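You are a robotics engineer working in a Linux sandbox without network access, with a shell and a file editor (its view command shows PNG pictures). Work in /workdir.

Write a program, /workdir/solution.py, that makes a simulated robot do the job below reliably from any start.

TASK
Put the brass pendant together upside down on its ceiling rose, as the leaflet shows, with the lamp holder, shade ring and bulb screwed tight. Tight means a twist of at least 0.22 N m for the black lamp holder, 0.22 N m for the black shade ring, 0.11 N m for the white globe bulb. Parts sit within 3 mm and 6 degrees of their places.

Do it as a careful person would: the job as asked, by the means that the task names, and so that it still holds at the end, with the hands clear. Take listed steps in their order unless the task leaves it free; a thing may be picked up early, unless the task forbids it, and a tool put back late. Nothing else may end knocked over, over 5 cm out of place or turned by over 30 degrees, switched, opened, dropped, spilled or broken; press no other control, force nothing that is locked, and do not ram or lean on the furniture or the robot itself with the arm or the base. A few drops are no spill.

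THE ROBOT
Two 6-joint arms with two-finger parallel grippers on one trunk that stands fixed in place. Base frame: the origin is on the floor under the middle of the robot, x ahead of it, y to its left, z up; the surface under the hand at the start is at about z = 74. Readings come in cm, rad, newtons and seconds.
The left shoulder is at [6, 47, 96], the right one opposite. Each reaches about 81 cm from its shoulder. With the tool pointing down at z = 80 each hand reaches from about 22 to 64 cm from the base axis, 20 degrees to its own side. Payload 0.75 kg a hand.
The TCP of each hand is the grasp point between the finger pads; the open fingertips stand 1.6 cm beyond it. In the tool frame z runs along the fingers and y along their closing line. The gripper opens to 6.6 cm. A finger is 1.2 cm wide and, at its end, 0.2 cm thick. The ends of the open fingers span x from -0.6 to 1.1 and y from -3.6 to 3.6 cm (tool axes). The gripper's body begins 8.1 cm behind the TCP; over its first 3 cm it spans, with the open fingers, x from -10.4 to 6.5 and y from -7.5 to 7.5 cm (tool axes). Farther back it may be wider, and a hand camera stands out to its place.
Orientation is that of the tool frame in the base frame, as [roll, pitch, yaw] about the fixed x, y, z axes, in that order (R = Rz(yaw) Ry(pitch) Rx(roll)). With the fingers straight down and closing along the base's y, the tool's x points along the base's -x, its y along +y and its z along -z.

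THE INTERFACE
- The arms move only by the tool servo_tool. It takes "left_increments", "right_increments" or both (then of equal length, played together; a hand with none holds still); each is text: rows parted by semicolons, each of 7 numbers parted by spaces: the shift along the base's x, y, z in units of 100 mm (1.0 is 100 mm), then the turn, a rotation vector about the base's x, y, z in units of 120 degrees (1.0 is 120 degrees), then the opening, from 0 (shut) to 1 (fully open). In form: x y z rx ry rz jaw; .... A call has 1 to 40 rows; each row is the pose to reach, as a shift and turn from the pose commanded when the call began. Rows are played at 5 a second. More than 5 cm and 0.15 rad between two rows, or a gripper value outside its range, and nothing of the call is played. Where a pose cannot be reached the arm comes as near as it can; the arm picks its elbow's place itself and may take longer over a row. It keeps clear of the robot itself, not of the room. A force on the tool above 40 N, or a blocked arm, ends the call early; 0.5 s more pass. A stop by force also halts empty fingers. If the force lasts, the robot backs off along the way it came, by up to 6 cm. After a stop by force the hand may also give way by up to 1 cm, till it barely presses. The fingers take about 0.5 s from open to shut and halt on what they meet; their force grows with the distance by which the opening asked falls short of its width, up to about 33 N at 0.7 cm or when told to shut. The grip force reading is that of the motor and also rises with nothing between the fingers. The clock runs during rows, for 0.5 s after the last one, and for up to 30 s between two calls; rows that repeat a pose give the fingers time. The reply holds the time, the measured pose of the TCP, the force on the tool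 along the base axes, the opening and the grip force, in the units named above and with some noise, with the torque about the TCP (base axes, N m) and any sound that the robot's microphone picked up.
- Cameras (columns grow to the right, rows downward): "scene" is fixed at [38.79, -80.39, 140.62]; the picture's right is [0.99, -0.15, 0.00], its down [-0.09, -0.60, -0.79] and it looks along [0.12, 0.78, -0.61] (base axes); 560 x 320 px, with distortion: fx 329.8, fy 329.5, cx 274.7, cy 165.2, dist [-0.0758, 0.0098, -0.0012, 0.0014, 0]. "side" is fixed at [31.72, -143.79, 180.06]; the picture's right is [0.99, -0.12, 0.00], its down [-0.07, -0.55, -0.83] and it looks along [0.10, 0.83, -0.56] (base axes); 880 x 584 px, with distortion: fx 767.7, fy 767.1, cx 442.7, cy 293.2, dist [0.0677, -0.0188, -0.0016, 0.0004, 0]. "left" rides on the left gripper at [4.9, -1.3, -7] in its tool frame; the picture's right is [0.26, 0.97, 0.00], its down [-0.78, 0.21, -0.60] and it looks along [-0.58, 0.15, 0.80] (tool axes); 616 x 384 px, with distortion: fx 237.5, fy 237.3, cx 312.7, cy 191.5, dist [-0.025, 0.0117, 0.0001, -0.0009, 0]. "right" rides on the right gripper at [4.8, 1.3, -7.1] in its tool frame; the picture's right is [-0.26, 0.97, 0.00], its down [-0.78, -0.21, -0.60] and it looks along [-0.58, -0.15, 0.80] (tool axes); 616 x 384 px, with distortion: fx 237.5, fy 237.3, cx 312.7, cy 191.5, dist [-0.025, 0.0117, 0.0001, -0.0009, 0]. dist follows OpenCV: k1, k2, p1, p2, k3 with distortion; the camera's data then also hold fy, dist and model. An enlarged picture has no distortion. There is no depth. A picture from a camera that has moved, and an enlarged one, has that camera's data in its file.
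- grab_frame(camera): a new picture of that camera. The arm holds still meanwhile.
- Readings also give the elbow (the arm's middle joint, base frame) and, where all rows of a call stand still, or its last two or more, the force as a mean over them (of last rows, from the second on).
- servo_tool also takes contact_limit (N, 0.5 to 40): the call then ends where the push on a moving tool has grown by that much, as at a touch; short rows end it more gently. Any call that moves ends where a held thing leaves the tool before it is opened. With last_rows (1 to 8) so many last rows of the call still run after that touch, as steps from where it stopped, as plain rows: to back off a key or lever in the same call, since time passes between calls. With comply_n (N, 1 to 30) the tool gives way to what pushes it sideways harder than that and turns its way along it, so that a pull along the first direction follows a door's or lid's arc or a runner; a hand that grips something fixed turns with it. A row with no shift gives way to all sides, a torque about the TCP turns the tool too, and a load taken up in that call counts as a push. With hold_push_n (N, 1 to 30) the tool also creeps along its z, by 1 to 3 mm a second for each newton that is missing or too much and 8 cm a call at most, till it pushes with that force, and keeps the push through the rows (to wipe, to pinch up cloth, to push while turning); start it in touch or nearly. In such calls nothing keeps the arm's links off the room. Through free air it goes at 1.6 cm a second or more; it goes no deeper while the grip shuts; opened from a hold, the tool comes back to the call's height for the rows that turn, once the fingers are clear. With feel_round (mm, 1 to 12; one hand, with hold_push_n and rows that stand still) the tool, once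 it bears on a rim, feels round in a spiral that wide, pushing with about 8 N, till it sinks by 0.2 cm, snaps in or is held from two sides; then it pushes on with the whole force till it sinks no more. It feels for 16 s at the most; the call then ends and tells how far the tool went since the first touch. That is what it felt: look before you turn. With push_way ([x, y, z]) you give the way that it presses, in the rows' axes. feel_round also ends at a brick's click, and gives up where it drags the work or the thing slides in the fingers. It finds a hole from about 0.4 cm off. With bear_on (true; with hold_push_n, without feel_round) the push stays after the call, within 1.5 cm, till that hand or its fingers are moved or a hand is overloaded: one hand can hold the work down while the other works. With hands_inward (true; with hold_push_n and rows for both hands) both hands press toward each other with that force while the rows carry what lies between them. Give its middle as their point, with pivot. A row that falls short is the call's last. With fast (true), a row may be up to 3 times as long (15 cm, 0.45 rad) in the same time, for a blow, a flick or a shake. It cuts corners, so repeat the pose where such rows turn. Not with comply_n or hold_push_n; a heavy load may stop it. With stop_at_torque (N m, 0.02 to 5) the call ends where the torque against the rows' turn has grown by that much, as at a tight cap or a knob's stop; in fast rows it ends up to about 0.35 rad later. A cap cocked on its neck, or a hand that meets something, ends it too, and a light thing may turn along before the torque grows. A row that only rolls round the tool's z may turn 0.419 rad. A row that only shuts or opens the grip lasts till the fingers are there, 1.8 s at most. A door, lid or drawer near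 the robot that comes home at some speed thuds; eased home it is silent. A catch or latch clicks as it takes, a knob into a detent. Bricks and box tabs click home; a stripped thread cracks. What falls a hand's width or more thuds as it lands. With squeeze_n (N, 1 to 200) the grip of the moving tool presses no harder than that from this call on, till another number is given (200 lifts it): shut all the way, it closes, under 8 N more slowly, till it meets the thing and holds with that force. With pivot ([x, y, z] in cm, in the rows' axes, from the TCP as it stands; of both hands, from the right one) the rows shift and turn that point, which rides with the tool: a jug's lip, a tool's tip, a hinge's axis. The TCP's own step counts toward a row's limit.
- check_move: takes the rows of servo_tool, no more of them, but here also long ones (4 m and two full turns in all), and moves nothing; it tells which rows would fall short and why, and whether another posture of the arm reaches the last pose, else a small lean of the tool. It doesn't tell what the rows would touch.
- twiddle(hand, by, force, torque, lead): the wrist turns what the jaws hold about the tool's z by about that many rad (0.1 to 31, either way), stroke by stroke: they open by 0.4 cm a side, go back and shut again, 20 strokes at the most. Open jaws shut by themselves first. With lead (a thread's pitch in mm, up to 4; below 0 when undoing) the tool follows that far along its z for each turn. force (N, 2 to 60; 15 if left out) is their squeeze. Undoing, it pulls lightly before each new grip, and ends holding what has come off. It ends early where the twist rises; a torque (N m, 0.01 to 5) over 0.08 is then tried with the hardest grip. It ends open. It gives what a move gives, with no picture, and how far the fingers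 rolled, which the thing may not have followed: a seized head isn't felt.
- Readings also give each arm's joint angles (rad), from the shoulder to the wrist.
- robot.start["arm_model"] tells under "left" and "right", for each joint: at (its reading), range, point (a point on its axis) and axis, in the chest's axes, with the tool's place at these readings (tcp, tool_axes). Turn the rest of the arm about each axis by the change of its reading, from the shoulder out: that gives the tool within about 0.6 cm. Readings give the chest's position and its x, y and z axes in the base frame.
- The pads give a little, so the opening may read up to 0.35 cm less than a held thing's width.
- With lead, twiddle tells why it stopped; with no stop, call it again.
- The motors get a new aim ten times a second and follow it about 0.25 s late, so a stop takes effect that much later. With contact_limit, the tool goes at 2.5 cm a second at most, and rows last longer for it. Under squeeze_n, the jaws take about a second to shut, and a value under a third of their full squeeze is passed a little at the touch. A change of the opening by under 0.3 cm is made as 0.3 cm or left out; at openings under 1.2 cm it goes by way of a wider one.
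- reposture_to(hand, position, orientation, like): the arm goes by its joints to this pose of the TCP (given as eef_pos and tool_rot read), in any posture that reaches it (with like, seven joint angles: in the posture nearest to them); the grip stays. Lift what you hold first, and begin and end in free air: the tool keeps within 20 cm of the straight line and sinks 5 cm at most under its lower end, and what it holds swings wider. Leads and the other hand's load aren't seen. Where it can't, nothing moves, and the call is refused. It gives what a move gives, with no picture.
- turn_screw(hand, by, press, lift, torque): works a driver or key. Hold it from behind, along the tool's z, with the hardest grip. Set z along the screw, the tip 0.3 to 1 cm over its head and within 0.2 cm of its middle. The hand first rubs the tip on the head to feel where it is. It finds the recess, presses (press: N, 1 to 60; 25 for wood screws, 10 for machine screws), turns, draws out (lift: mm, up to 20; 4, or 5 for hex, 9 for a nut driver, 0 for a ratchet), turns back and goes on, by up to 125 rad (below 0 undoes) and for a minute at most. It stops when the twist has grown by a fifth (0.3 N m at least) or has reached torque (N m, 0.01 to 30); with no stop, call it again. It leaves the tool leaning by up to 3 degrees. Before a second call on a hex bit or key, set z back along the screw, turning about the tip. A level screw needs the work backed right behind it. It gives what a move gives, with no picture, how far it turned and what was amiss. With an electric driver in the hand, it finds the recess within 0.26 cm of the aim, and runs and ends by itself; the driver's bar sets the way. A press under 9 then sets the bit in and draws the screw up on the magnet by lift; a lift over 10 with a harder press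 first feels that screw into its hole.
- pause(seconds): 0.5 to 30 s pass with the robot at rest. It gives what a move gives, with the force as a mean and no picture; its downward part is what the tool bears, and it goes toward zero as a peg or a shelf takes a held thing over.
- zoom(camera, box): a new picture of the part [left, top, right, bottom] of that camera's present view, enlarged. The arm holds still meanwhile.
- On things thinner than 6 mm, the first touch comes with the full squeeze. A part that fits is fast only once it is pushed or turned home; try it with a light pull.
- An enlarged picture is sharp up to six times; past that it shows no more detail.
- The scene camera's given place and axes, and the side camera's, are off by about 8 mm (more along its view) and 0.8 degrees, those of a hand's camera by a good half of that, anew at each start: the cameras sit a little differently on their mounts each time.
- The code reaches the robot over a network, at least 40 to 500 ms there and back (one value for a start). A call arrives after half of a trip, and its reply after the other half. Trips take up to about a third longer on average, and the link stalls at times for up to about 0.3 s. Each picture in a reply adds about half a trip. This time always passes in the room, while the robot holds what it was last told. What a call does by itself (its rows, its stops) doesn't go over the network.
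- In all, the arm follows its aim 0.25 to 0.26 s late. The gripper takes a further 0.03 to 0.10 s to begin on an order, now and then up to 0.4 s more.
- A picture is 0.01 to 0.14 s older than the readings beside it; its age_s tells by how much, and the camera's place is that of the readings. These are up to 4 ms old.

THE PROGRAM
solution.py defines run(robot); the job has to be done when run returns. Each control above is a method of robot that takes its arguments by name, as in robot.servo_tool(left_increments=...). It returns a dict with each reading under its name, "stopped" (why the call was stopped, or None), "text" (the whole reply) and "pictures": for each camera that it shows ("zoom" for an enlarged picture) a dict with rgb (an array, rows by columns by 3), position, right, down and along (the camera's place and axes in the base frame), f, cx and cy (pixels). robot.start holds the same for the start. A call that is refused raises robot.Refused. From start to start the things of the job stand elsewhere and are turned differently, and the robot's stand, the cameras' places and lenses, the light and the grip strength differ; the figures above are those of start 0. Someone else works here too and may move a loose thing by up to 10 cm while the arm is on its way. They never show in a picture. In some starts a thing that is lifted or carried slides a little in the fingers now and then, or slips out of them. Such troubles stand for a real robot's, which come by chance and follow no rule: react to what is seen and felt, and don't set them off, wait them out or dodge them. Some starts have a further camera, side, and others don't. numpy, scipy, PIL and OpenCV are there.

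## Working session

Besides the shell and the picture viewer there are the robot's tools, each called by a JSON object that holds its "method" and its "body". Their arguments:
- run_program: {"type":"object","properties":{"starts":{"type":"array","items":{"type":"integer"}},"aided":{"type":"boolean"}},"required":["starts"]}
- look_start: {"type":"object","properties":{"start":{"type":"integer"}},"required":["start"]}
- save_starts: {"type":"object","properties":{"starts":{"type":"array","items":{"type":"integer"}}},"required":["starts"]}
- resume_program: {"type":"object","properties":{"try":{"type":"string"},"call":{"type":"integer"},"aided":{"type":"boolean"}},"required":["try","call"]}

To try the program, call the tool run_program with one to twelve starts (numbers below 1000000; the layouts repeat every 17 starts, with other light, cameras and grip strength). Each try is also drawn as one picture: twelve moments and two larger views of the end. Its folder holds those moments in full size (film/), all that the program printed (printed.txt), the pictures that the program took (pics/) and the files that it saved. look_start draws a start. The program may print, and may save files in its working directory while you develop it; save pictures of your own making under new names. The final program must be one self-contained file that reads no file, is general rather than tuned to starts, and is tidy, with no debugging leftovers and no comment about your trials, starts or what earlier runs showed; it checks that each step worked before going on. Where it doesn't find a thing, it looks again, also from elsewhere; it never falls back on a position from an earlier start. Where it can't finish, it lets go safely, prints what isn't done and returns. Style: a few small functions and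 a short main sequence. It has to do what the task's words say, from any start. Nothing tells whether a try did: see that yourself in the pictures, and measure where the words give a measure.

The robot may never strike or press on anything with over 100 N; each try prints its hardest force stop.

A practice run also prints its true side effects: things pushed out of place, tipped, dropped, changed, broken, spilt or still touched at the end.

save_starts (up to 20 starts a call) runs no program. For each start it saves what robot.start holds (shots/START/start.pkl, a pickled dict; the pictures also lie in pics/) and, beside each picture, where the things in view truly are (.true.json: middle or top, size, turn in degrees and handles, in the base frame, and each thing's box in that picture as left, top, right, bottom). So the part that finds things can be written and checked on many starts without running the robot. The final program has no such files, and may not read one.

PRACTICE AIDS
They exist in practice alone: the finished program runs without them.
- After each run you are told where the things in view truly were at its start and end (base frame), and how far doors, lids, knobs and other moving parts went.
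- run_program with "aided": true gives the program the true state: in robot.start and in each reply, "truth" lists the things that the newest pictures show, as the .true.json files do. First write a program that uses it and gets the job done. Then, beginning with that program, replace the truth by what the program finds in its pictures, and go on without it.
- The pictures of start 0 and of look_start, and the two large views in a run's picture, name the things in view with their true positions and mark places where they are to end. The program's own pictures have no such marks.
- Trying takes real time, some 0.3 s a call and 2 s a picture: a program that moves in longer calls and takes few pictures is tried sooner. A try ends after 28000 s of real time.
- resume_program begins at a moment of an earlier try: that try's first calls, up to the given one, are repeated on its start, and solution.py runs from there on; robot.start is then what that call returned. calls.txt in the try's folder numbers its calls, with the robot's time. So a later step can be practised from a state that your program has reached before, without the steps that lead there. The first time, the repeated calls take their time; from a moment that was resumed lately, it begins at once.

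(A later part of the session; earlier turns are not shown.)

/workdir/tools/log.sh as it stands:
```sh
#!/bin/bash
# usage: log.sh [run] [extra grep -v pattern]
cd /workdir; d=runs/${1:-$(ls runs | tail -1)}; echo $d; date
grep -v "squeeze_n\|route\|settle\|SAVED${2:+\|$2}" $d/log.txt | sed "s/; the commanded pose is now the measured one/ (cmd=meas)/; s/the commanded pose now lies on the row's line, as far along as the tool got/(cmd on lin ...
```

```bash
W=260 /workdir/tools/log.sh | sed 's/tilt 0//g' | head -150
```

```text
runs/015_start3
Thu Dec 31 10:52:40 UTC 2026
[187 0s] SCREW holder
[190 364s] > reposture_to right {'hand': 'right', 'position': [46.79, -15.43, 92.78], 'orientation': [3.077, 0.028, -2.464], 'like': [0.634, 0.583, 0.0, 1.157, 0.068, 1.377, -0.058]} [46.73, -15.47, 92.35] F [-0.8, -0.2, 0.2] M [0.12, -0.16, 0.0] open 6.57 0.0
[191 364s] sight 0.743 [-0.03 -0.04 -0.09] [ 0.18 -0.32 -0. ]
[191 364s] vs truth holder [-0.18 0.01 -0.11] .5/0
[195 369s] lower [-0.04 -0.06 0.05] [-0.27 0.21 -0.04]
[197 372s] back [-0.05 -0.13 -0.38] [ 0.07 -0.14] -2.494 [0.0, 0.7, -0.1] 0.0 6.57 holder [46.7, -15.8, 87.7] yaw -133.0  | rose [46.7, -15.8, 80.0] yaw -90.0 
[199 381s] > right {'stop_at_torque': 0.11} [46.48, -15.72, 88.68] F [-0.5, -1.1, 0.0] M [0.03, 0.17, 0.03] open 3.81 7.6
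[199 381s] forth [-0.11 -0.08 -0.5 ] [ 0.09 -0.09] 2.494 [-0.5, -1.1, 0.0] 0.03 3.81 holder [46.6, -15.8, 87.6] yaw -59.0  | rose [46.7, -15.8, 80.0] yaw -90.0 
[201 386s] back [-0.07 -0.12 -0.47] [ 0.06 -0.2 ] -2.494 [-0.1, -0.3, 0.6] 0.03 6.6 holder [46.7, -15.8, 87.6] yaw -59.0  | rose [46.7, -15.8, 80.0] yaw -90.0 
[203 394s] > right {'stop_at_torque': 0.11} [46.48, -15.73, 88.65] F [0.0, 1.0, 0.7] M [0.03, -0.01, 0.06] open 3.84 6.7
[203 394s] forth [-0.11 -0.09 -0.53] [-0.17 -0.15] 2.491 [0.0, 1.0, 0.7] 0.06 3.84 holder [46.6, -15.8, 87.5] yaw 16.0  | rose [46.6, -15.8, 80.0] yaw -90.0 
[205 399s] back [-0.18 -0.15 -0.59] [-0.32 -0.19] -2.489 [-4.9, -3.9, -0.3] -0.04 6.6 holder [46.6, -15.8, 87.5] yaw 16.0  | rose [46.6, -15.8, 80.0] yaw -90.0 
[207 410s] > right {'stop_at_torque': 0.11} [46.47, -15.72, 88.59] F [4.5, 2.3, 0.3] M [-0.03, 0.26, 0.07] open 3.84 7.5
[207 410s] forth [-0.12 -0.08 -0.59] [-0.17 -0.19] 2.496 [4.5, 2.3, 0.3] 0.07 3.84 holder [46.6, -15.8, 87.5] yaw 90.0  | rose [46.6, -15.8, 80.0] yaw -90.0 
[209 415s] back [-0.12 -0.15 -0.61] [-0.21 -0.31] -2.489 [-0.7, -0.4, -0.5] -0.01 6.6 holder [46.6, -15.8, 87.5] yaw 90.0  | rose [46.6, -15.8, 80.0] yaw -90.0 
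[211 426s] > right {'stop_at_torque': 0.11} [46.47, -15.79, 88.52] F [0.5, 1.4, -0.2] M [0.1, 0.05, 0.05] open 3.84 7.0
[211 426s] forth [-0.12 -0.15 -0.66] [-0.25 -0.42] 2.491 [0.5, 1.4, -0.2] 0.05 3.84 holder [46.6, -15.9, 87.4] yaw 165.0  | rose [46.6, -15.9, 80.0] yaw -90.0 
[213 431s] back [-0.12 -0.19 -0.69] [-0.35 -0.31] -2.498 [-1.4, -1.1, -0.2] 0.02 6.6 holder [46.6, -15.9, 87.4] yaw 164.0  | rose [46.6, -15.9, 80.0] yaw -90.0 
[215 441s] > right {'stop_at_torque': 0.11} [46.44, -15.87, 88.44] F [-1.9, -0.6, 0.7] M [0.13, -0.04, 0.1] open 3.81 7.4
[215 441s] forth [-0.15 -0.23 -0.74] [-0.39 -0.45] 2.489 [-1.9, -0.6, 0.7] 0.1 3.81 holder [46.6, -15.9, 87.3] yaw -119.0  | rose [46.6, -15.9, 80.0] yaw -90.0 
[217 446s] back [-0.15 -0.25 -0.73] [-0.32 -0.47] -2.485 [-4.3, -3.2, -0.7] -0.05 6.6 holder [46.6, -15.9, 87.3] yaw -119.0  | rose [46.6, -15.9, 80.0] yaw -90.0 
[219 450s] > right {'stop_at_torque': 0.11} STOP:row 3 (right hand): the torque grew by the amount asked (cmd=meas) [46.43, -15.82, 88.47] F [-3.7, -1.5, 0.2] M [0.07, -0.16, -0.25] open 3.84 7.4
[219 450s] forth [-0.16 -0.18 -0.71] [-0.27 -0.44] -2.196 [-3.7, -1.5, 0.2] -0.25 3.84 holder [46.6, -15.9, 87.3] yaw -139.0  | rose [46.6, -15.9, 80.0] yaw -90.0 
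[221 454s] back [-0.17 -0.12 -0.68] [-0.37 -0.43] -1.508 [1.1, 1.2, 0.6] 0.04 6.6 holder [46.6, -15.9, 87.3] yaw -139.0  | rose [46.6, -15.9, 80.0] yaw -90.0 
[223 457s] t [-0.17 -0.09 -0.7 ] [-0.32 -0.26] -1.503 [-0.6, 0.3, 0.4] 0.29 3.75 holder [46.6, -15.9, 87.3] yaw -139.0  | rose [46.6, -15.9, 80.0] yaw -90.0 
[224 458s] t [-0.17 -0.09 -0.7 ] [-0.25 -0.37] -1.473 [3.3, 0.9, 0.9] 0.44 3.75 holder [46.6, -15.9, 87.3] yaw -140.0  | rose [46.6, -15.9, 80.0] yaw -90.0 
[226 460s] open [-0.17 -0.1 -0.71] [-0.24 -0.38] -1.421 [0.4, 0.8, 0.8] 0.03 6.57 holder [46.6, -15.9, 87.3] yaw -140.0  | rose [46.6, -15.9, 80.0] yaw -90.0 
[228 462s] FETCH shade 1.181
[228 462s] TAKE shade right [ 59.16 -33.1 78.02] z [ 0.21 -0.25 -0.95] x [-0.77 -0.64 -0. ]
[231 468s] sight 0.757 [ 0.21 -0.11 -0.15] [0. 0. 0.01]
[231 468s] vs truth shade [-0.07 -0.19 -0.14] .0/0
[234 473s] lower [ 0.04 0.01 -0.01] [ 0.37 -0.2 -0.14]
[238 477s] sight 0.76 [0.33 0.16 0.15] [-1.48 -1.18 1.55]
[238 477s] hold [-0.09 -6.8 6.42] [ 0.07 -17.12] 0.24
[238 477s] vs truth shade [ 0.07 -0.22 -0.18] tilt 1.8/2
[238 477s] MOUNT shade
[238 477s] lookout [ 6. -3. 4.] 1.0
[242 484s] sight 0.744 [-0.05 -0.13 -0.39] [ 0.37 0.78 -0.6 ]
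[242 484s] hold [ 0.05 -6.7 6.79] [ 0.04 -17.98] 0.24
[242 484s] vs truth shade [-0.01 -0.13 -0.02] tilt 1.0/0
[243 484s] sight 0.454 [-0.14 -0.13 -0.03] [ 0. 0. -0.]
[243 484s] vs truth rose [-0.25 -0.04 0.04] .0/0
[248 497s] depth [-0.15 0.05 0.69] [-1.9, -1.4, -1.9] shade [46.2, -15.8, 92.5] yaw -151.0 tilt 1 | rose [46.6, -15.9, 80.0] yaw -90.0 
[250 502s] depth [-0.08 0.26 -0.37] [-0.6, 0.9, 2.1] shade [46.3, -15.7, 91.7] yaw -150.0 tilt 2 | rose [46.6, -15.9, 80.0] yaw -90.0 
[251 502s] depth [-0.08 0.26 -0.37] [-0.6, 0.9, 2.1] shade [46.3, -15.7, 91.7] yaw -150.0 tilt 2 | rose [46.6, -15.9, 80.0] yaw -90.0 
[252 507s] depth [ 0.16 -0.09 -3.46] [1.3, 2.1, 1.7] shade [46.5, -16.0, 88.4] yaw -151.0 tilt 2 | rose [46.6, -15.9, 80.0] yaw -90.0 
[257 511s] sight 0.827 [ 0.07 -0.04 -0.12] [ 0.01 -0.38 -0. ]
[257 511s] vs truth shade [-0.19 0.02 -0.09] .4/0
[257 511s] FETCH washer 0.288
[257 511s] TAKE washer right [ 46.21 -37.03 75.72] z [ 0. 0. -1.] x [-0.95 -0.3 -0. ]
[260 518s] sight 0.773 [ 0.06 0.05 -0.2 ] [0. 0. 0.]
[260 518s] vs truth washer [-0.18 0.04 -0.21] .0/0
[263 522s] lower [-0.04 0.09 -0.06] [ 0.26 -0.15 -0.12]
[267 526s] sight 0.72 [-0.02 0.28 0.09] [ 0.34 0.1 -0.61]
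[267 526s] hold [ 0.4 -0.01 1.69] [-0.1 -0.41] 5.19
[267 526s] vs truth washer [-0.21 -0.04 -0.06] .4/0
[267 526s] MOUNT washer
[267 526s] lookout [-2. -1. 4.] 1.0
[271 533s] sight 0.701 [ 0.04 0.01 -0.03] [-0.38 0.19 0.03]
[271 533s] hold [ 0.37 -0.03 1.72] [-0.49 -0.23] 5.19
[271 533s] vs truth washer [-0.1 0.03 -0.12] .4/0
[272 533s] sight 0.687 [ 0.1 -0.03 -0.09] [-0. 0. 0.01]
[272 533s] vs truth rose [-0.14 -0.06 -0.04] .0/0
[273 533s] sight 0.519 [-0.11 0. -0.07] [ 0. 0. -0.]
[273 533s] vs truth rose [-0.25 -0.06 -0.11] .0/0
[278 547s] depth [-0.02 -0.04 0.55] [3.5, 2.5, 0.0] washer [46.4, -16.0, 90.5] yaw -92.0  | rose [46.6, -15.9, 80.0] yaw -90.0 
[280 552s] depth [ 0.08 0.06 -0.32] [-1.2, -0.7, 1.1] washer [46.5, -15.9, 89.7] yaw -92.0 tilt 1 | rose [46.6, -15.9, 80.0] yaw -90.0 
[281 572s] > right {'hold_push_n': 5, 'feel_round': 4, } ['the right tool went since the first touch: [0.21, 0.04, -0.02]'] [46.97, -15.53, 88.24] F [3.3, 4.8, 9.1] M [-0.4, 0.14, 0.01] open 5.13 31.7
[282 572s] depth [ 0.35 0.13 -3.09] [3.3, 4.8, 9.1] washer [46.7, -15.9, 86.9] yaw -93.0  | rose [46.6, -15.9, 80.0] yaw -90.0 
[283 574s] depth [ 0.22 -0.01 -3.06] [5.3, 7.9, 3.9] washer [46.6, -16.0, 86.9] yaw -94.0  | rose [46.6, -15.9, 80.0] yaw -90.0 
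[288 579s] sight 0.702 [0.14 0.08 0.1 ] [-0.49 0.44 -0. ]
[288 579s] vs truth washer [-0.11 0.03 -0.16] .7/0
[288 579s] FETCH ring 0.109
[288 579s] TAKE ring right [ 33.6 -40.62 75.77] z [ 0. 0. -1.] x [-0.98 -0.18 -0. ]
[291 585s] sight 0.7 [-0.03 -0.01 0. ] [-0. -0. -0.]
[291 585s] vs truth ring [-0.19 0.02 -0.02] .0/0
[294 590s] lower [-0.28 0.02 -0.12] [0.04 0.75 0.41]
[297 593s] sight 0.556 [ 0.06 -0.06 -0.04] [-0.07 -1.67 0.16]
[297 593s] hold [0.47 0.01 1.91] [1.02 0.19] 5.25
[297 593s] vs truth ring [-0.17 0.09 -0.11] tilt 1.2/1
[297 593s] MOUNT ring
[297 593s] lookout [-2. 1. 4.] 1.0
[301 600s] sight 0.559 [-0.02 0.02 -0.01] [ 0.17 -0.17 -0.04]
[301 600s] hold [0.49 0.03 1.92] [ 1.17 -0. ] 5.19
[301 600s] vs truth ring [-0.13 0.05 0.03] .6/2
[302 600s] sight 0.708 [ 0.08 0.05 -0.02] [-0. 0. 0.01]
[302 600s] vs truth rose [-0.18 -0.01 0.03] .0/0
[303 600s] sight 0.538 [-0.14 0.08 -0.06] [-0. 0. -0.]
[303 600s] vs truth rose [-0.32 0.07 -0.03] .0/0
[308 614s] depth [-0.04 -0.2 0.47] [3.6, 2.0, -0.9] ring [46.4, -16.1, 90.6] yaw 152.0 tilt 2 | rose [46.6, -15.9, 80.0] yaw -90.0 
[310 619s] depth [ 0.16 0.03 -0.27] [2.5, 0.2, 2.2] ring [46.6, -15.8, 89.9] yaw 152.0 tilt 1 | rose [46.6, -15.9, 80.0] yaw -90.0 
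[311 638s] > right {'hold_push_n': 5, 'feel_round': 4, } ['the right tool went since the first touch: [-0.29, 0.02, -0.2]'] [46.72, -15.83, 89.71] F [-12.3, -14.6, 10.2] M [0.26, -0.11, 0.05] open 5.13 29.2
[312 638s] depth [-0.06 0.01 -1.87] [-12.3, -14.6, 10.2] ring [46.4, -15.9, 88.5] yaw 155.0  | rose [46.4, -15.9, 80.1] yaw -90.0 
[313 641s] depth [-0.04 0.01 -1.89] [-10.0, -11.7, 15.5] ring [46.4, -15.9, 88.5] yaw 156.0  | rose [46.4, -15.9, 80.0] yaw -90.0 
[318 645s] sight 0.744 [-0.07 -0.01 0.42] [ 0.1 0.24 -0. ]
[318 645s] vs truth ring [-0.19 0.06 -0.06] .3/0
[318 645s] SCREW ring
[321 651s] > reposture_to right {'hand': 'right', 'position': [46.19, -15.9, 92.91], 'orientation': [3.077, 0.024, -2.464], 'like': [0.634, 0.557, 0.0, 1.199, 0.066, 1.365, -0.059]} [46.17, -15.96, 92.61] F [-0.4, -0.2, 1.6] M [0.03, -0.02, -0.01] open 6.6 0.1
[322 651s] sight 0.704 [-0.03 -0.02 0.01] [-0.14 0.06 0. ]
[322 651s] vs truth ring [-0.22 0.05 -0.05] .3/0
[326 656s] lower [ 0. -0.1 -0.03] [-0.34 0.31 0.08]
[328 659s] back [-0.08 0.04 -0.38] [0.12 0.2 ] -2.496 [2.4, 1.9, 2.1] 0.02 6.6 ring [46.4, -15.9, 88.5] yaw 156.0  | rose [46.4, -15.9, 80.0] yaw -90.0 
[330 666s] > right {'stop_at_torque': 0.11} [46.18, -15.64, 89.28] F [0.8, 0.7, -0.3] M [-0.08, 0.0, 0.06] open 5.19 8.5
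[330 666s] forth [-0.01 0.02 -0.54] [0.31 0.13] 2.489 [0.8, 0.7, -0.3] 0.06 5.19 ring [46.3, -15.9, 88.3] yaw -123.0  | rose [46.3, -15.9, 80.0] yaw -90.0 
[332 671s] back [-0.21 -0.09 -0.66] [-0.15 -0.13] -2.489 [-4.0, -3.3, -0.4] 0.0 6.57 ring [46.3, -15.9, 88.3] yaw -123.0  | rose [46.3, -15.9, 80.0] yaw -90.0 
[334 680s] > right {'stop_at_torque': 0.11} [46.04, -16.02, 89.02] F [-2.3, -2.9, 1.5] M [0.08, -0.03, 0.02] open 5.34 8.9
[334 680s] forth [-0.15 -0.36 -0.79] [-0.44 -0.48] 2.492 [-2.3, -2.9, 1.5] 0.02 5.34 ring [46.2, -16.0, 88.2] yaw -48.0  | rose [46.2, -16.0, 80.0] yaw -90.0 
[336 684s] back [-0.2 -0.1 -0.76] [-0.21 -0.31] -2.491 [-1.4, -0.8, -1.2] 0.01 6.6 ring [46.2, -16.0, 88.2] yaw -49.0  | rose [46.2, -16.0, 80.0] yaw -90.0 
[338 695s] > right {'stop_at_torque': 0.11} [46.1, -15.84, 89.03] F [-2.0, -2.1, 0.5] M [0.15, 0.14, 0.05] open 5.19 8.3
[338 695s] forth [-0.09 -0.18 -0.78] [-0.21 -0.31] 2.492 [-2.0, -2.1, 0.5] 0.05 5.19 ring [46.2, -16.0, 88.0] yaw 27.0  | rose [46.2, -16.0, 80.0] yaw -90.0 
[340 700s] back [-0.09 -0.06 -0.78] [-0.25 -0.13] -2.485 [3.1, 2.0, 0.4] 0.0 6.57 ring [46.2, -16.0, 88.0] yaw 27.0  | rose [46.2, -16.0, 80.0] yaw -90.0 
[342 708s] > right {'stop_at_torque': 0.11} STOP:row 19 (right hand): the torque grew by the amount asked (cmd=meas) [45.95, -15.67, 89.01] F [1.8, 1.1, 0.7] M [0.05, -0.04, -0.15] open 5.25 5.1
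[342 708s] forth [-0.24 -0.01 -0.8 ] [-0.23 -0.22] 1.665 [1.8, 1.1, 0.7] -0.15 5.25 ring [46.2, -16.0, 87.9] yaw 158.0  | rose [46.2, -16.0, 80.0] yaw -90.0 
[344 715s] back [-0.24 -0.04 -0.81] [-0.2 -0.18] -1.496 [-1.6, -0.8, -0.5] -0.03 6.54 ring [46.2, -16.0, 87.9] yaw 158.0  | rose [46.2, -16.0, 80.0] yaw -90.0 
[346 718s] t [-0.23 -0.08 -0.81] [-0.12 -0.14] -1.487 [-2.8, -2.8, 0.3] 0.14 5.28 ring [46.2, -16.0, 87.9] yaw 157.0  | rose [46.2, -16.0, 80.0] yaw -90.0 
[347 719s] t [-0.23 -0.08 -0.81] [-0.14 -0.18] -1.45 [-2.4, -1.6, 0.4] 0.22 5.28 ring [46.2, -16.0, 87.9] yaw 155.0  | rose [46.2, -16.0, 80.0] yaw -90.0 
[348 720s] t [-0.22 -0.08 -0.81] [-0.14 -0.2 ] -1.421 [-1.7, -1.9, -1.1] 0.25 5.28 ring [46.2, -16.0, 87.9] yaw 153.0  | rose [46.2, -16.0, 80.0] yaw -90.0 
[349 722s] t [-0.21 -0.07 -0.82] [-0.04 -0.17] -1.377 [-1.4, -1.2, 0.1] 0.26 5.28 ring [46.2, -16.0, 87.9] yaw 151.0  | rose [46.2, -16.0, 80.0] yaw -90.0 
[350 723s] t [-0.2 -0.07 -0.82] [-0.07 -0.2 ] -1.34 [3.3, 3.6, 2.2] 0.33 5.25 ring [46.2, -16.0, 87.9] yaw 149.0  | rose [46.2, -16.0, 80.0] yaw -90.0 
[351 724s] t [-0.2 -0.05 -0.83] [ 0.09 -0.14] -1.307 [4.5, 2.1, 2.2] 0.34 5.25 ring [46.2, -16.0, 87.9] yaw 147.0  | rose [46.2, -16.0, 80.0] yaw -90.0 
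[352 725s] t [-0.2 0.04 -0.84] [ 0.12 -0.14] -1.267 [3.7, 2.9, 1.8] 0.33 5.25 ring [46.2, -16.0, 87.9] yaw 147.0  | rose [46.2, -16.0, 80.0] yaw -90.0 
[353 726s] t [-0.22 0.03 -0.84] [ 0.04 -0.17] -1.23 [-3.3, -2.3, 0.2] 0.36 5.25 ring [46.2, -16.0, 87.9] yaw 145.0  | rose [46.2, -16.0, 80.0] yaw -90.0 
[354 727s] t [-0.2 0.03 -0.84] [ 0.1 -0.15] -1.192 [-2.5, -2.7, -0.8] 0.41 5.25 ring [46.2, -16.0, 87.9] yaw 143.0  | rose [46.2, -16.0, 80.0] yaw -90.0 
[355 728s] t [-0.19 0.03 -0.84] [ 0.06 -0.04] -1.164 [1.7, 1.6, -0.6] 0.52 5.25 ring [46.2, -16.0, 87.9] yaw 141.0  | rose [46.2, -16.0, 80.0] yaw -90.0 
[357 730s] open [-0.19 0.03 -0.84] [ 0.12 -0.06] -1.105 [-1.1, 0.1, -0.4] -0.02 6.6 ring [46.2, -16.0, 87.9] yaw 141.0  | rose [46.2, -16.0, 80.0] yaw -90.0 
[359 733s] FETCH bulb inf
[359 733s] handy left 5.746 [38.45 3.03 75.28]
[359 733s] TAKE bulb left [44.63 24.42 76.79] z [ 0. -0. -1.] x [-0.91 0.41 -0. ]
[363 742s] sight 0.297 [-0.05 -0.1 -0.01] [-0. -0. -0.59]
[365 742s] the bulb is not where it should be
```

```bash
cd /workdir && ls && wc -l src/* exp/* tools/* && ls runs
```

```text
__pycache__
exp
pics
runs
shots
solution.py
src
start0
tmp
tools
    96 src/a_head.py
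    63 src/b_kin.py
    89 src/c_shot.py
    93 src/d_calib.py
    50 src/dev.py
   185 src/e_edges.py
   176 src/f_hand.py
   162 src/g_plan.py
    25 src/h_find.py
   150 src/i_handle.py
   185 src/j_build.py
    64 exp/base.py
    18 exp/e1.py
    19 exp/e2.py
    20 exp/e3.py
    18 exp/e4.py
     7 exp/e5.py
    19 exp/e6.py
     2 exp/state.py
    81 tools/ba0.py
     5 tools/build.sh
    25 tools/cal1.py
    19 tools/fing0.py
    25 tools/fing1.py
    31 tools/kin0.py
    27 tools/lib.py
     4 tools/log.sh
    18 tools/mont.py
    38 tools/plantest.py
    17 tools/prof0.py
     5 tools/state.py
     6 tools/sub.py
  1742 total
002_start0
003_start8
004_start0
004_start7
005_start0
006_start0
006_start10
006_start8
007_start8
008_start0
008_start10
008_start8
009_start8
010_start13
011_start3
012_start3
013_start3
014_start3
015_start3
```

```bash
cd /workdir && cat src/a_head.py src/b_kin.py src/c_shot.py src/d_calib.py
```

```text
"""Builds the brass pendant upside down on its ceiling rose. Lengths are in cm, angles in rad."""
import copy
import heapq
import itertools
from collections import namedtuple

import cv2
import numpy as np
from scipy.spatial.transform import Rotation

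X, Y, Z = np.eye(3)
YAWS = np.radians(np.arange(0, 360, 15))
TABLE = 74.0
UPPER_ARM, FOREARM, HAND = 30.6, 30.0, 20.0
FULL_OPEN = 6.6
TIP = 1.6  # the fingertips stand this far beyond the TCP


class Trouble(Exception):
    """A step did not work out."""


# ---------------------------------------------------------------- geometry

def turn(vector):
    return cv2.Rodrigues(np.asarray(vector, float))[0]


def turn_vector(matrix):
    return Rotation.from_matrix(matrix).as_rotvec()


def frame(place=(0, 0, 0), axes=np.eye(3)):
    pose = np.eye(4)
    pose[:3, :3], pose[:3, 3] = axes, place
    return pose


def inverse(pose):
    return frame(-pose[:3, 3] @ pose[:3, :3], pose[:3, :3].T)


def carry(pose, points):
    return np.asarray(points) @ pose[:3, :3].T + pose[:3, 3]


def length(vectors):
    return np.sqrt(np.einsum("...i,...i", vectors, vectors))


def unit(vectors):
    return vectors / np.maximum(length(vectors), 1e-9)[..., None]


def nudged(pose, step):
    """The pose shifted by step[:3] and turned about its own origin by step[3:]."""
    return frame(pose[:3, 3] + step[:3], turn(step[3:]) @ pose[:3, :3])


def gap(start, goal):
    """The step that nudges start to goal."""
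    return np.r_[goal[:3, 3] - start[:3, 3], turn_vector(goal[:3, :3] @ start[:3, :3].T)]


def raised(pose, height):
    return frame(height * Z) @ pose


def swing(start, goal):
    """The shortest turn that takes one direction to another."""
    axis = np.cross(start, goal)
    return turn(unit(axis) * np.arctan2(length(axis), np.dot(start, goal)))


def level(vector):
    return vector * [1, 1, 0]


def heading(vector):
    return np.arctan2(vector[1], vector[0])


def tilt(pose):
    return np.arccos(np.clip(pose[2, 2], -1, 1))


def drum(radius, low, high):
    """Points round the two ends of a cylinder."""
    return np.array([(radius * np.cos(a), radius * np.sin(a), z) for a in YAWS for z in (low, high)])


def tool_axes(yaw, lean=0.0):
    """Fingers down, then leaning so that they point toward yaw, which is the way the camera looks."""
    return turn(yaw * Z) @ turn((np.pi - lean) * Y)


# ---------------------------------------------------------------- where a hand truly is

class Linkage:
    """An arm's geometry, with the flaws that part its readings from its true pose."""

    # joint offsets, joint gains, sag, shoulder shift and tilt, camera shift and turn
    SPREAD = np.repeat([0.05, 0.005, 0.005, 1.0, 0.005, 0.4, 0.008], [6, 6, 3, 3, 3, 3, 3])
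    USUAL = np.array([0, 0.7, 1.1, 0, 1.3, 0])

    def __init__(self, shoulder, mount):
        self.shoulder, self.mount = shoulder, mount
        self.flaws = np.zeros(len(self.SPREAD))
        self.tips = None  # the point between the fingertips, as the camera sees it

    def wrist(self, pose):
        return pose[:3, 3] - HAND * pose[:3, 2] - self.shoulder

    def joints(self, pose):
        """Joint angles for a pose as read; out of reach, those of the stretched arm."""
        wrist = self.wrist(pose)
        swivel = heading(wrist)
        bend = (wrist @ wrist - UPPER_ARM ** 2 - FOREARM ** 2) / (2 * UPPER_ARM * FOREARM)
        elbow = np.arccos(np.clip(bend, -1, 1))
        upper = (np.arctan2(length(wrist[:2]), wrist[2])
                 - np.arctan2(FOREARM * np.sin(elbow), UPPER_ARM + FOREARM * np.cos(elbow)))
        rest = (turn(swivel * Z) @ turn((upper + elbow) * Y)).T @ pose[:3, :3]
        return np.array([swivel, upper, elbow, np.arctan2(rest[1, 2], rest[0, 2]),
                         np.arccos(np.clip(rest[2, 2], -1, 1)), np.arctan2(rest[2, 1], -rest[2, 0])])

    def chain(self, joints):
        place, axes = np.zeros(3), np.eye(3)
        for angle, axis, link in zip(joints, (Z, Y, Y, Z, Y, Z), (0, UPPER_ARM, FOREARM, 0, HAND, 0)):
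            axes = axes @ turn(angle * axis)
            place = place + link * axes[:, 2]
        return frame(place, axes)

    def true(self, read, flaws=None):
        flaws = self.flaws if flaws is None else flaws
        joints = self.joints(read)
        bent = joints + flaws[:6] + flaws[6:12] * (joints - self.USUAL)
        levers = np.sin(np.cumsum(joints[[1, 2, 4]])) * [1.0, 0.7, 0.3]
        bent[[1, 2, 4]] += flaws[12:15] * np.cumsum(levers[::-1])[::-1]
        base = frame(self.shoulder + flaws[15:18], turn(flaws[18:21]))
        return base @ self.chain(bent) @ inverse(frame(self.shoulder) @ self.chain(joints)) @ read

    def read(self, true):
        read = nudged(true, gap(self.true(true), true))
        return nudged(read, gap(self.true(read), true))

    def camera(self, flaws=None):
        """The camera's true pose in the tool frame."""
        return nudged(self.mount, (self.flaws if flaws is None else flaws)[21:])


def camera_frame(data):
    axes = np.array([data["right"], data["down"], data["along"]]).T
    return frame(data["position"], turn(turn_vector(axes)))


def read_pose(readings, side):
    return frame(readings[side + "_eef_pos"], Rotation.from_euler("xyz", readings[side + "_tool_rot"]).as_matrix())


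# ---------------------------------------------------------------- pictures

# Convex pieces of a finger in the tool frame, y counted outward from its pad.
FINGER = [np.array(piece, float) for piece in (
    [(0.85, 0, TIP), (0.85, 0.2, TIP), (-0.15, 0, TIP), (2.3, 0, -4), (2.3, 2.5, -4), (-3.7, 0.6, -5), (-3.7, 2.5, -5)],
    [(2.2, 0.2, -3.5), (2.2, 2.5, -3.5), (2.9, 0.2, -4.9), (2.9, 2.6, -4.9), (2.6, 0.3, -6), (2.6, 2.6, -6),
     (-3.7, 0.6, -5), (-3.7, 2.6, -5), (-3, 0.5, -10), (-3, 5, -10), (2, 0.5, -9), (2, 4, -9)])]


class Shot:
    """A picture, with the means to relate its pixels to places."""

    def __init__(self, data, linkage=None, opening=FULL_OPEN):
        self.rgb = np.asarray(data["rgb"], np.float32)
        self.soft = np.sqrt(blur(self.rgb, 0.7) + 6)
        self.size = np.array(self.rgb.shape[1::-1])
        self.focal = np.array([data["f"], data.get("fy", data["f"])])
        self.centre = np.array([data["cx"], data["cy"]])
        self.distortion = np.array(data.get("dist", np.zeros(5)), float)
        self.linkage, self.opening = linkage, opening
        self.pose = camera_frame(data)
        self.clear = np.pad(np.ones(self.size[::-1] - 2, np.uint8), 1)
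        if linkage:
            self.read = self.pose @ inverse(linkage.mount)
            self.update()

    def update(self):
        """Takes over what is known of the arm's flaws, and masks the fingers."""
        self.tool = self.linkage.true(self.read)
        self.pose = self.tool @ self.linkage.camera()
        self.clear[1:-1, 1:-1] = 1
        for piece, side in itertools.product(FINGER, (-1, 1)):
            corners = self.project(carry(self.tool, (piece + self.opening / 2 * Y) * [1, side, 1]))
            hull = cv2.convexHull(corners.round().astype(np.int32))
            cv2.fillConvexPoly(self.clear, hull, 0)
            cv2.polylines(self.clear, [hull], True, 0, int(self.focal[0] / 60))

    def project(self, points, pose=None):
        local = carry(inverse(self.pose if pose is None else pose), points)
        depth = np.maximum(local[..., 2], 0.05 * length(local))
        x, y = local[..., 0] / depth, local[..., 1] / depth
        k1, k2, p1, p2, k3 = self.distortion
        r2 = np.minimum(x * x + y * y, 3.0)
        radial = 1 + r2 * (k1 + r2 * (k2 + r2 * k3))
        bent = [x * radial + 2 * p1 * x * y + p2 * (r2 + 2 * x * x), y * radial + p1 * (r2 + 2 * y * y) + 2 * p2 * x * y]
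        return np.stack(bent, -1) * self.focal + self.centre

    def shows(self, points):
        return sample(self.clear, self.project(points), cv2.INTER_NEAREST) > 0


def sample(image, pixels, how=cv2.INTER_LINEAR):
    if not pixels.size:
        return np.zeros(pixels.shape[:-1] + image.shape[2:], image.dtype)
    flat = pixels.astype(np.float32).reshape(len(pixels), -1, 2)
    return cv2.remap(image, flat, None, how).reshape(pixels.shape[:-1] + image.shape[2:])


def plane(cell, height=TABLE):
    """A grid of places over the whole table, indexed by x and y."""
    x, y = np.meshgrid(np.arange(10, 90, cell), np.arange(-75, 75, cell), indexing="ij")
    return np.dstack([x, y, np.full_like(x, height)]).astype(np.float32)


def blur(image, sigma):
    return cv2.GaussianBlur(image.astype(np.float32), (0, 0), sigma)


def tones(shot):
    """Brightness, redness and yellowness of each pixel, as logarithms."""
    red, green, blue = np.log(blur(shot.rgb, 1.0) + 8).transpose(2, 0, 1)
    return np.dstack([(red + green) / 2, red - green, green - blue])


def against_wood(shot):
    """The tones, less those of the table top."""
    tone = tones(shot)
    places = plane(1.5).reshape(-1, 3)
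    places = places[shot.shows(places)]
    nearest = places[np.argsort(length(places - shot.pose[:3, 3]) + 2 * abs(places[:, 0] - 45))[:500]]
    seen = sample(tone, shot.project(nearest))
    woody = seen[(seen[:, 1] > 0.04) & (seen[:, 1] + seen[:, 2] > 0.18) & (seen[:, 2] < 0.5) & (seen[:, 0] > 4.3)]
    return tone - (np.median(woody, 0) if len(woody) > 20 else np.float32([5.0, 0.15, 0.22]))


def is_wood(tone):
    return (abs(tone[..., 1]) < 0.08) & (abs(tone[..., 2]) < 0.15) & (abs(tone[..., 0] + 0.1) < 0.45)


# ---------------------------------------------------------------- learning the arms' flaws from the wood grain

GRAIN_CELL = 0.125


def grain_map(shot, grid):
    """The wood grain as seen from above, and where whole patches of it are usable."""
    pixels = shot.project(grid)
    rays = grid - shot.pose[:3, 3]
    sharp = length(rays) ** 2 / -rays[..., 2] / shot.focal[0] < 0.3
    tone = against_wood(shot)
    wood = cv2.medianBlur(is_wood(tone).astype(np.uint8), 5) & shot.clear
    usable = sample(cv2.erode(wood, np.ones((5, 5))), pixels, cv2.INTER_NEAREST) & sharp
    light = sample(tone[..., 0], pixels) * usable
    grain = (light - blur(light, 5) / (blur(usable, 5) + 1e-6)) * usable
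    return np.clip(grain, -0.08, 0.08), cv2.blur(usable.astype(np.float32), (29, 29)) > 0.9


def match_grain(first, second, search, half=14):
    """Pairs of cells that show the same patch of grain in two maps."""
    both = np.zeros_like(first[1])
    edge = half + search
    both[edge:-edge:20, edge:-edge:20] = (first[1] & second[1])[edge:-edge:20, edge:-edge:20]
    cells = np.argwhere(both)
    pairs = []
    for i, j in cells[::len(cells) // 50 + 1]:
        scores = cv2.matchTemplate(second[0][i - edge:i + edge + 1, j - edge:j + edge + 1],
                                   first[0][i - half:i + half + 1, j - half:j + half + 1], cv2.TM_CCOEFF_NORMED)
        a, b = np.unravel_index(scores.argmax(), scores.shape)
        if scores[a, b] > 0.5 and 0 < min(a, b) and max(a, b) < 2 * search:
            pairs.append([(i, j), (i + a - search + crest(*scores[a - 1:a + 2, b]),
                                   j + b - search + crest(*scores[a, b - 1:b + 2]))])
    if len(pairs) < 8:
        return np.zeros((0, 2, 2))
    pairs = np.array(pairs, float)
    agree = cv2.estimateAffine2D(pairs[:, 0].copy(), pairs[:, 1].copy(), ransacReprojThreshold=1 + search / 10)[1]
    return pairs[(agree.ravel() > 0) & (agree.sum() >= 7)]


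def crest(before, peak, after):
    return 0.5 * (after - before) / np.maximum(2 * peak - before - after, 1e-9)


def solve(misses, start, usual, spread, rounds):
    """Robust least squares with a prior; misses are in units of their noise, each round names its outlier limit."""
    values = start.copy()
    for limit in rounds:
        miss = misses(values)
        slopes = np.array([misses(values + step) - miss for step in np.diag(spread * 1e-3)]).T * 1e3
        weighted = slopes.T / (1 + (miss / limit) ** 2)
        values -= spread * np.linalg.solve(weighted @ slopes + np.eye(len(values)),
                                           weighted @ miss + (values - usual) / spread)
    return values


def calibrate(linkages, shots, searches):
    """Fits both arms' flaws so that all their pictures agree on where the grain lies."""
    grid = plane(GRAIN_CELL)
    owner = [linkages.index(shot.linkage) for shot in shots]
    spread = np.tile(Linkage.SPREAD, len(linkages))
    for search in searches:
        maps = [grain_map(shot, grid) for shot in shots]
        which, rays = [], []
        for pair in itertools.combinations(range(len(shots)), 2):
            for cells in match_grain(maps[pair[0]], maps[pair[1]], search):
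                places = grid[0, 0] + np.c_[cells * GRAIN_CELL, [0, 0]]
                which.append(pair)
                rays.append([unit(carry(inverse(shots[k].pose), place)) for k, place in zip(pair, places)])
        if len(which) < 100:
            raise Trouble("the hand cameras do not show enough of the table to find the hands' true places")
        which, rays = np.array(which), np.array(rays)

        def misses(values):
            flaws = values.reshape(len(linkages), -1)[owner]
            poses = np.array([s.linkage.true(s.read, f) @ s.linkage.camera(f) for s, f in zip(shots, flaws)])[which]
            ways = np.einsum("nkij,nkj->nki", poses[..., :3, :3], rays)
            spans = (TABLE - poses[..., 2, 3]) / ways[..., 2]
            hits = poses[..., :2, 3] + ways[..., :2] * spans[..., None]
            drift = [s.linkage.true(s.read, f)[:3, 3] - s.read[:3, 3] for s, f in zip(shots, flaws)]
            tips = [carry(s.linkage.camera(f), s.linkage.tips) - TIP * Z for s, f in zip(shots, flaws)
                    if s.linkage.tips is not None]
            apart = (hits[:, 0] - hits[:, 1]) / length(spans)[:, None]
            return np.r_[apart.ravel() / 0.003, np.ravel(drift) / 2, np.ravel(tips) / 0.07]

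        known = np.concatenate([linkage.flaws for linkage in linkages])
        known = solve(misses, known, 0 * known, spread, (search, search / 4, 1))
        note('calib', search, len(which), np.median(abs(misses(known))) * 0.003 * 237, np.bincount(which.ravel()))  #DEV
        for linkage, flaws in zip(linkages, known.reshape(len(linkages), -1)):
            linkage.flaws = flaws
        for shot in shots:
            shot.update()
```

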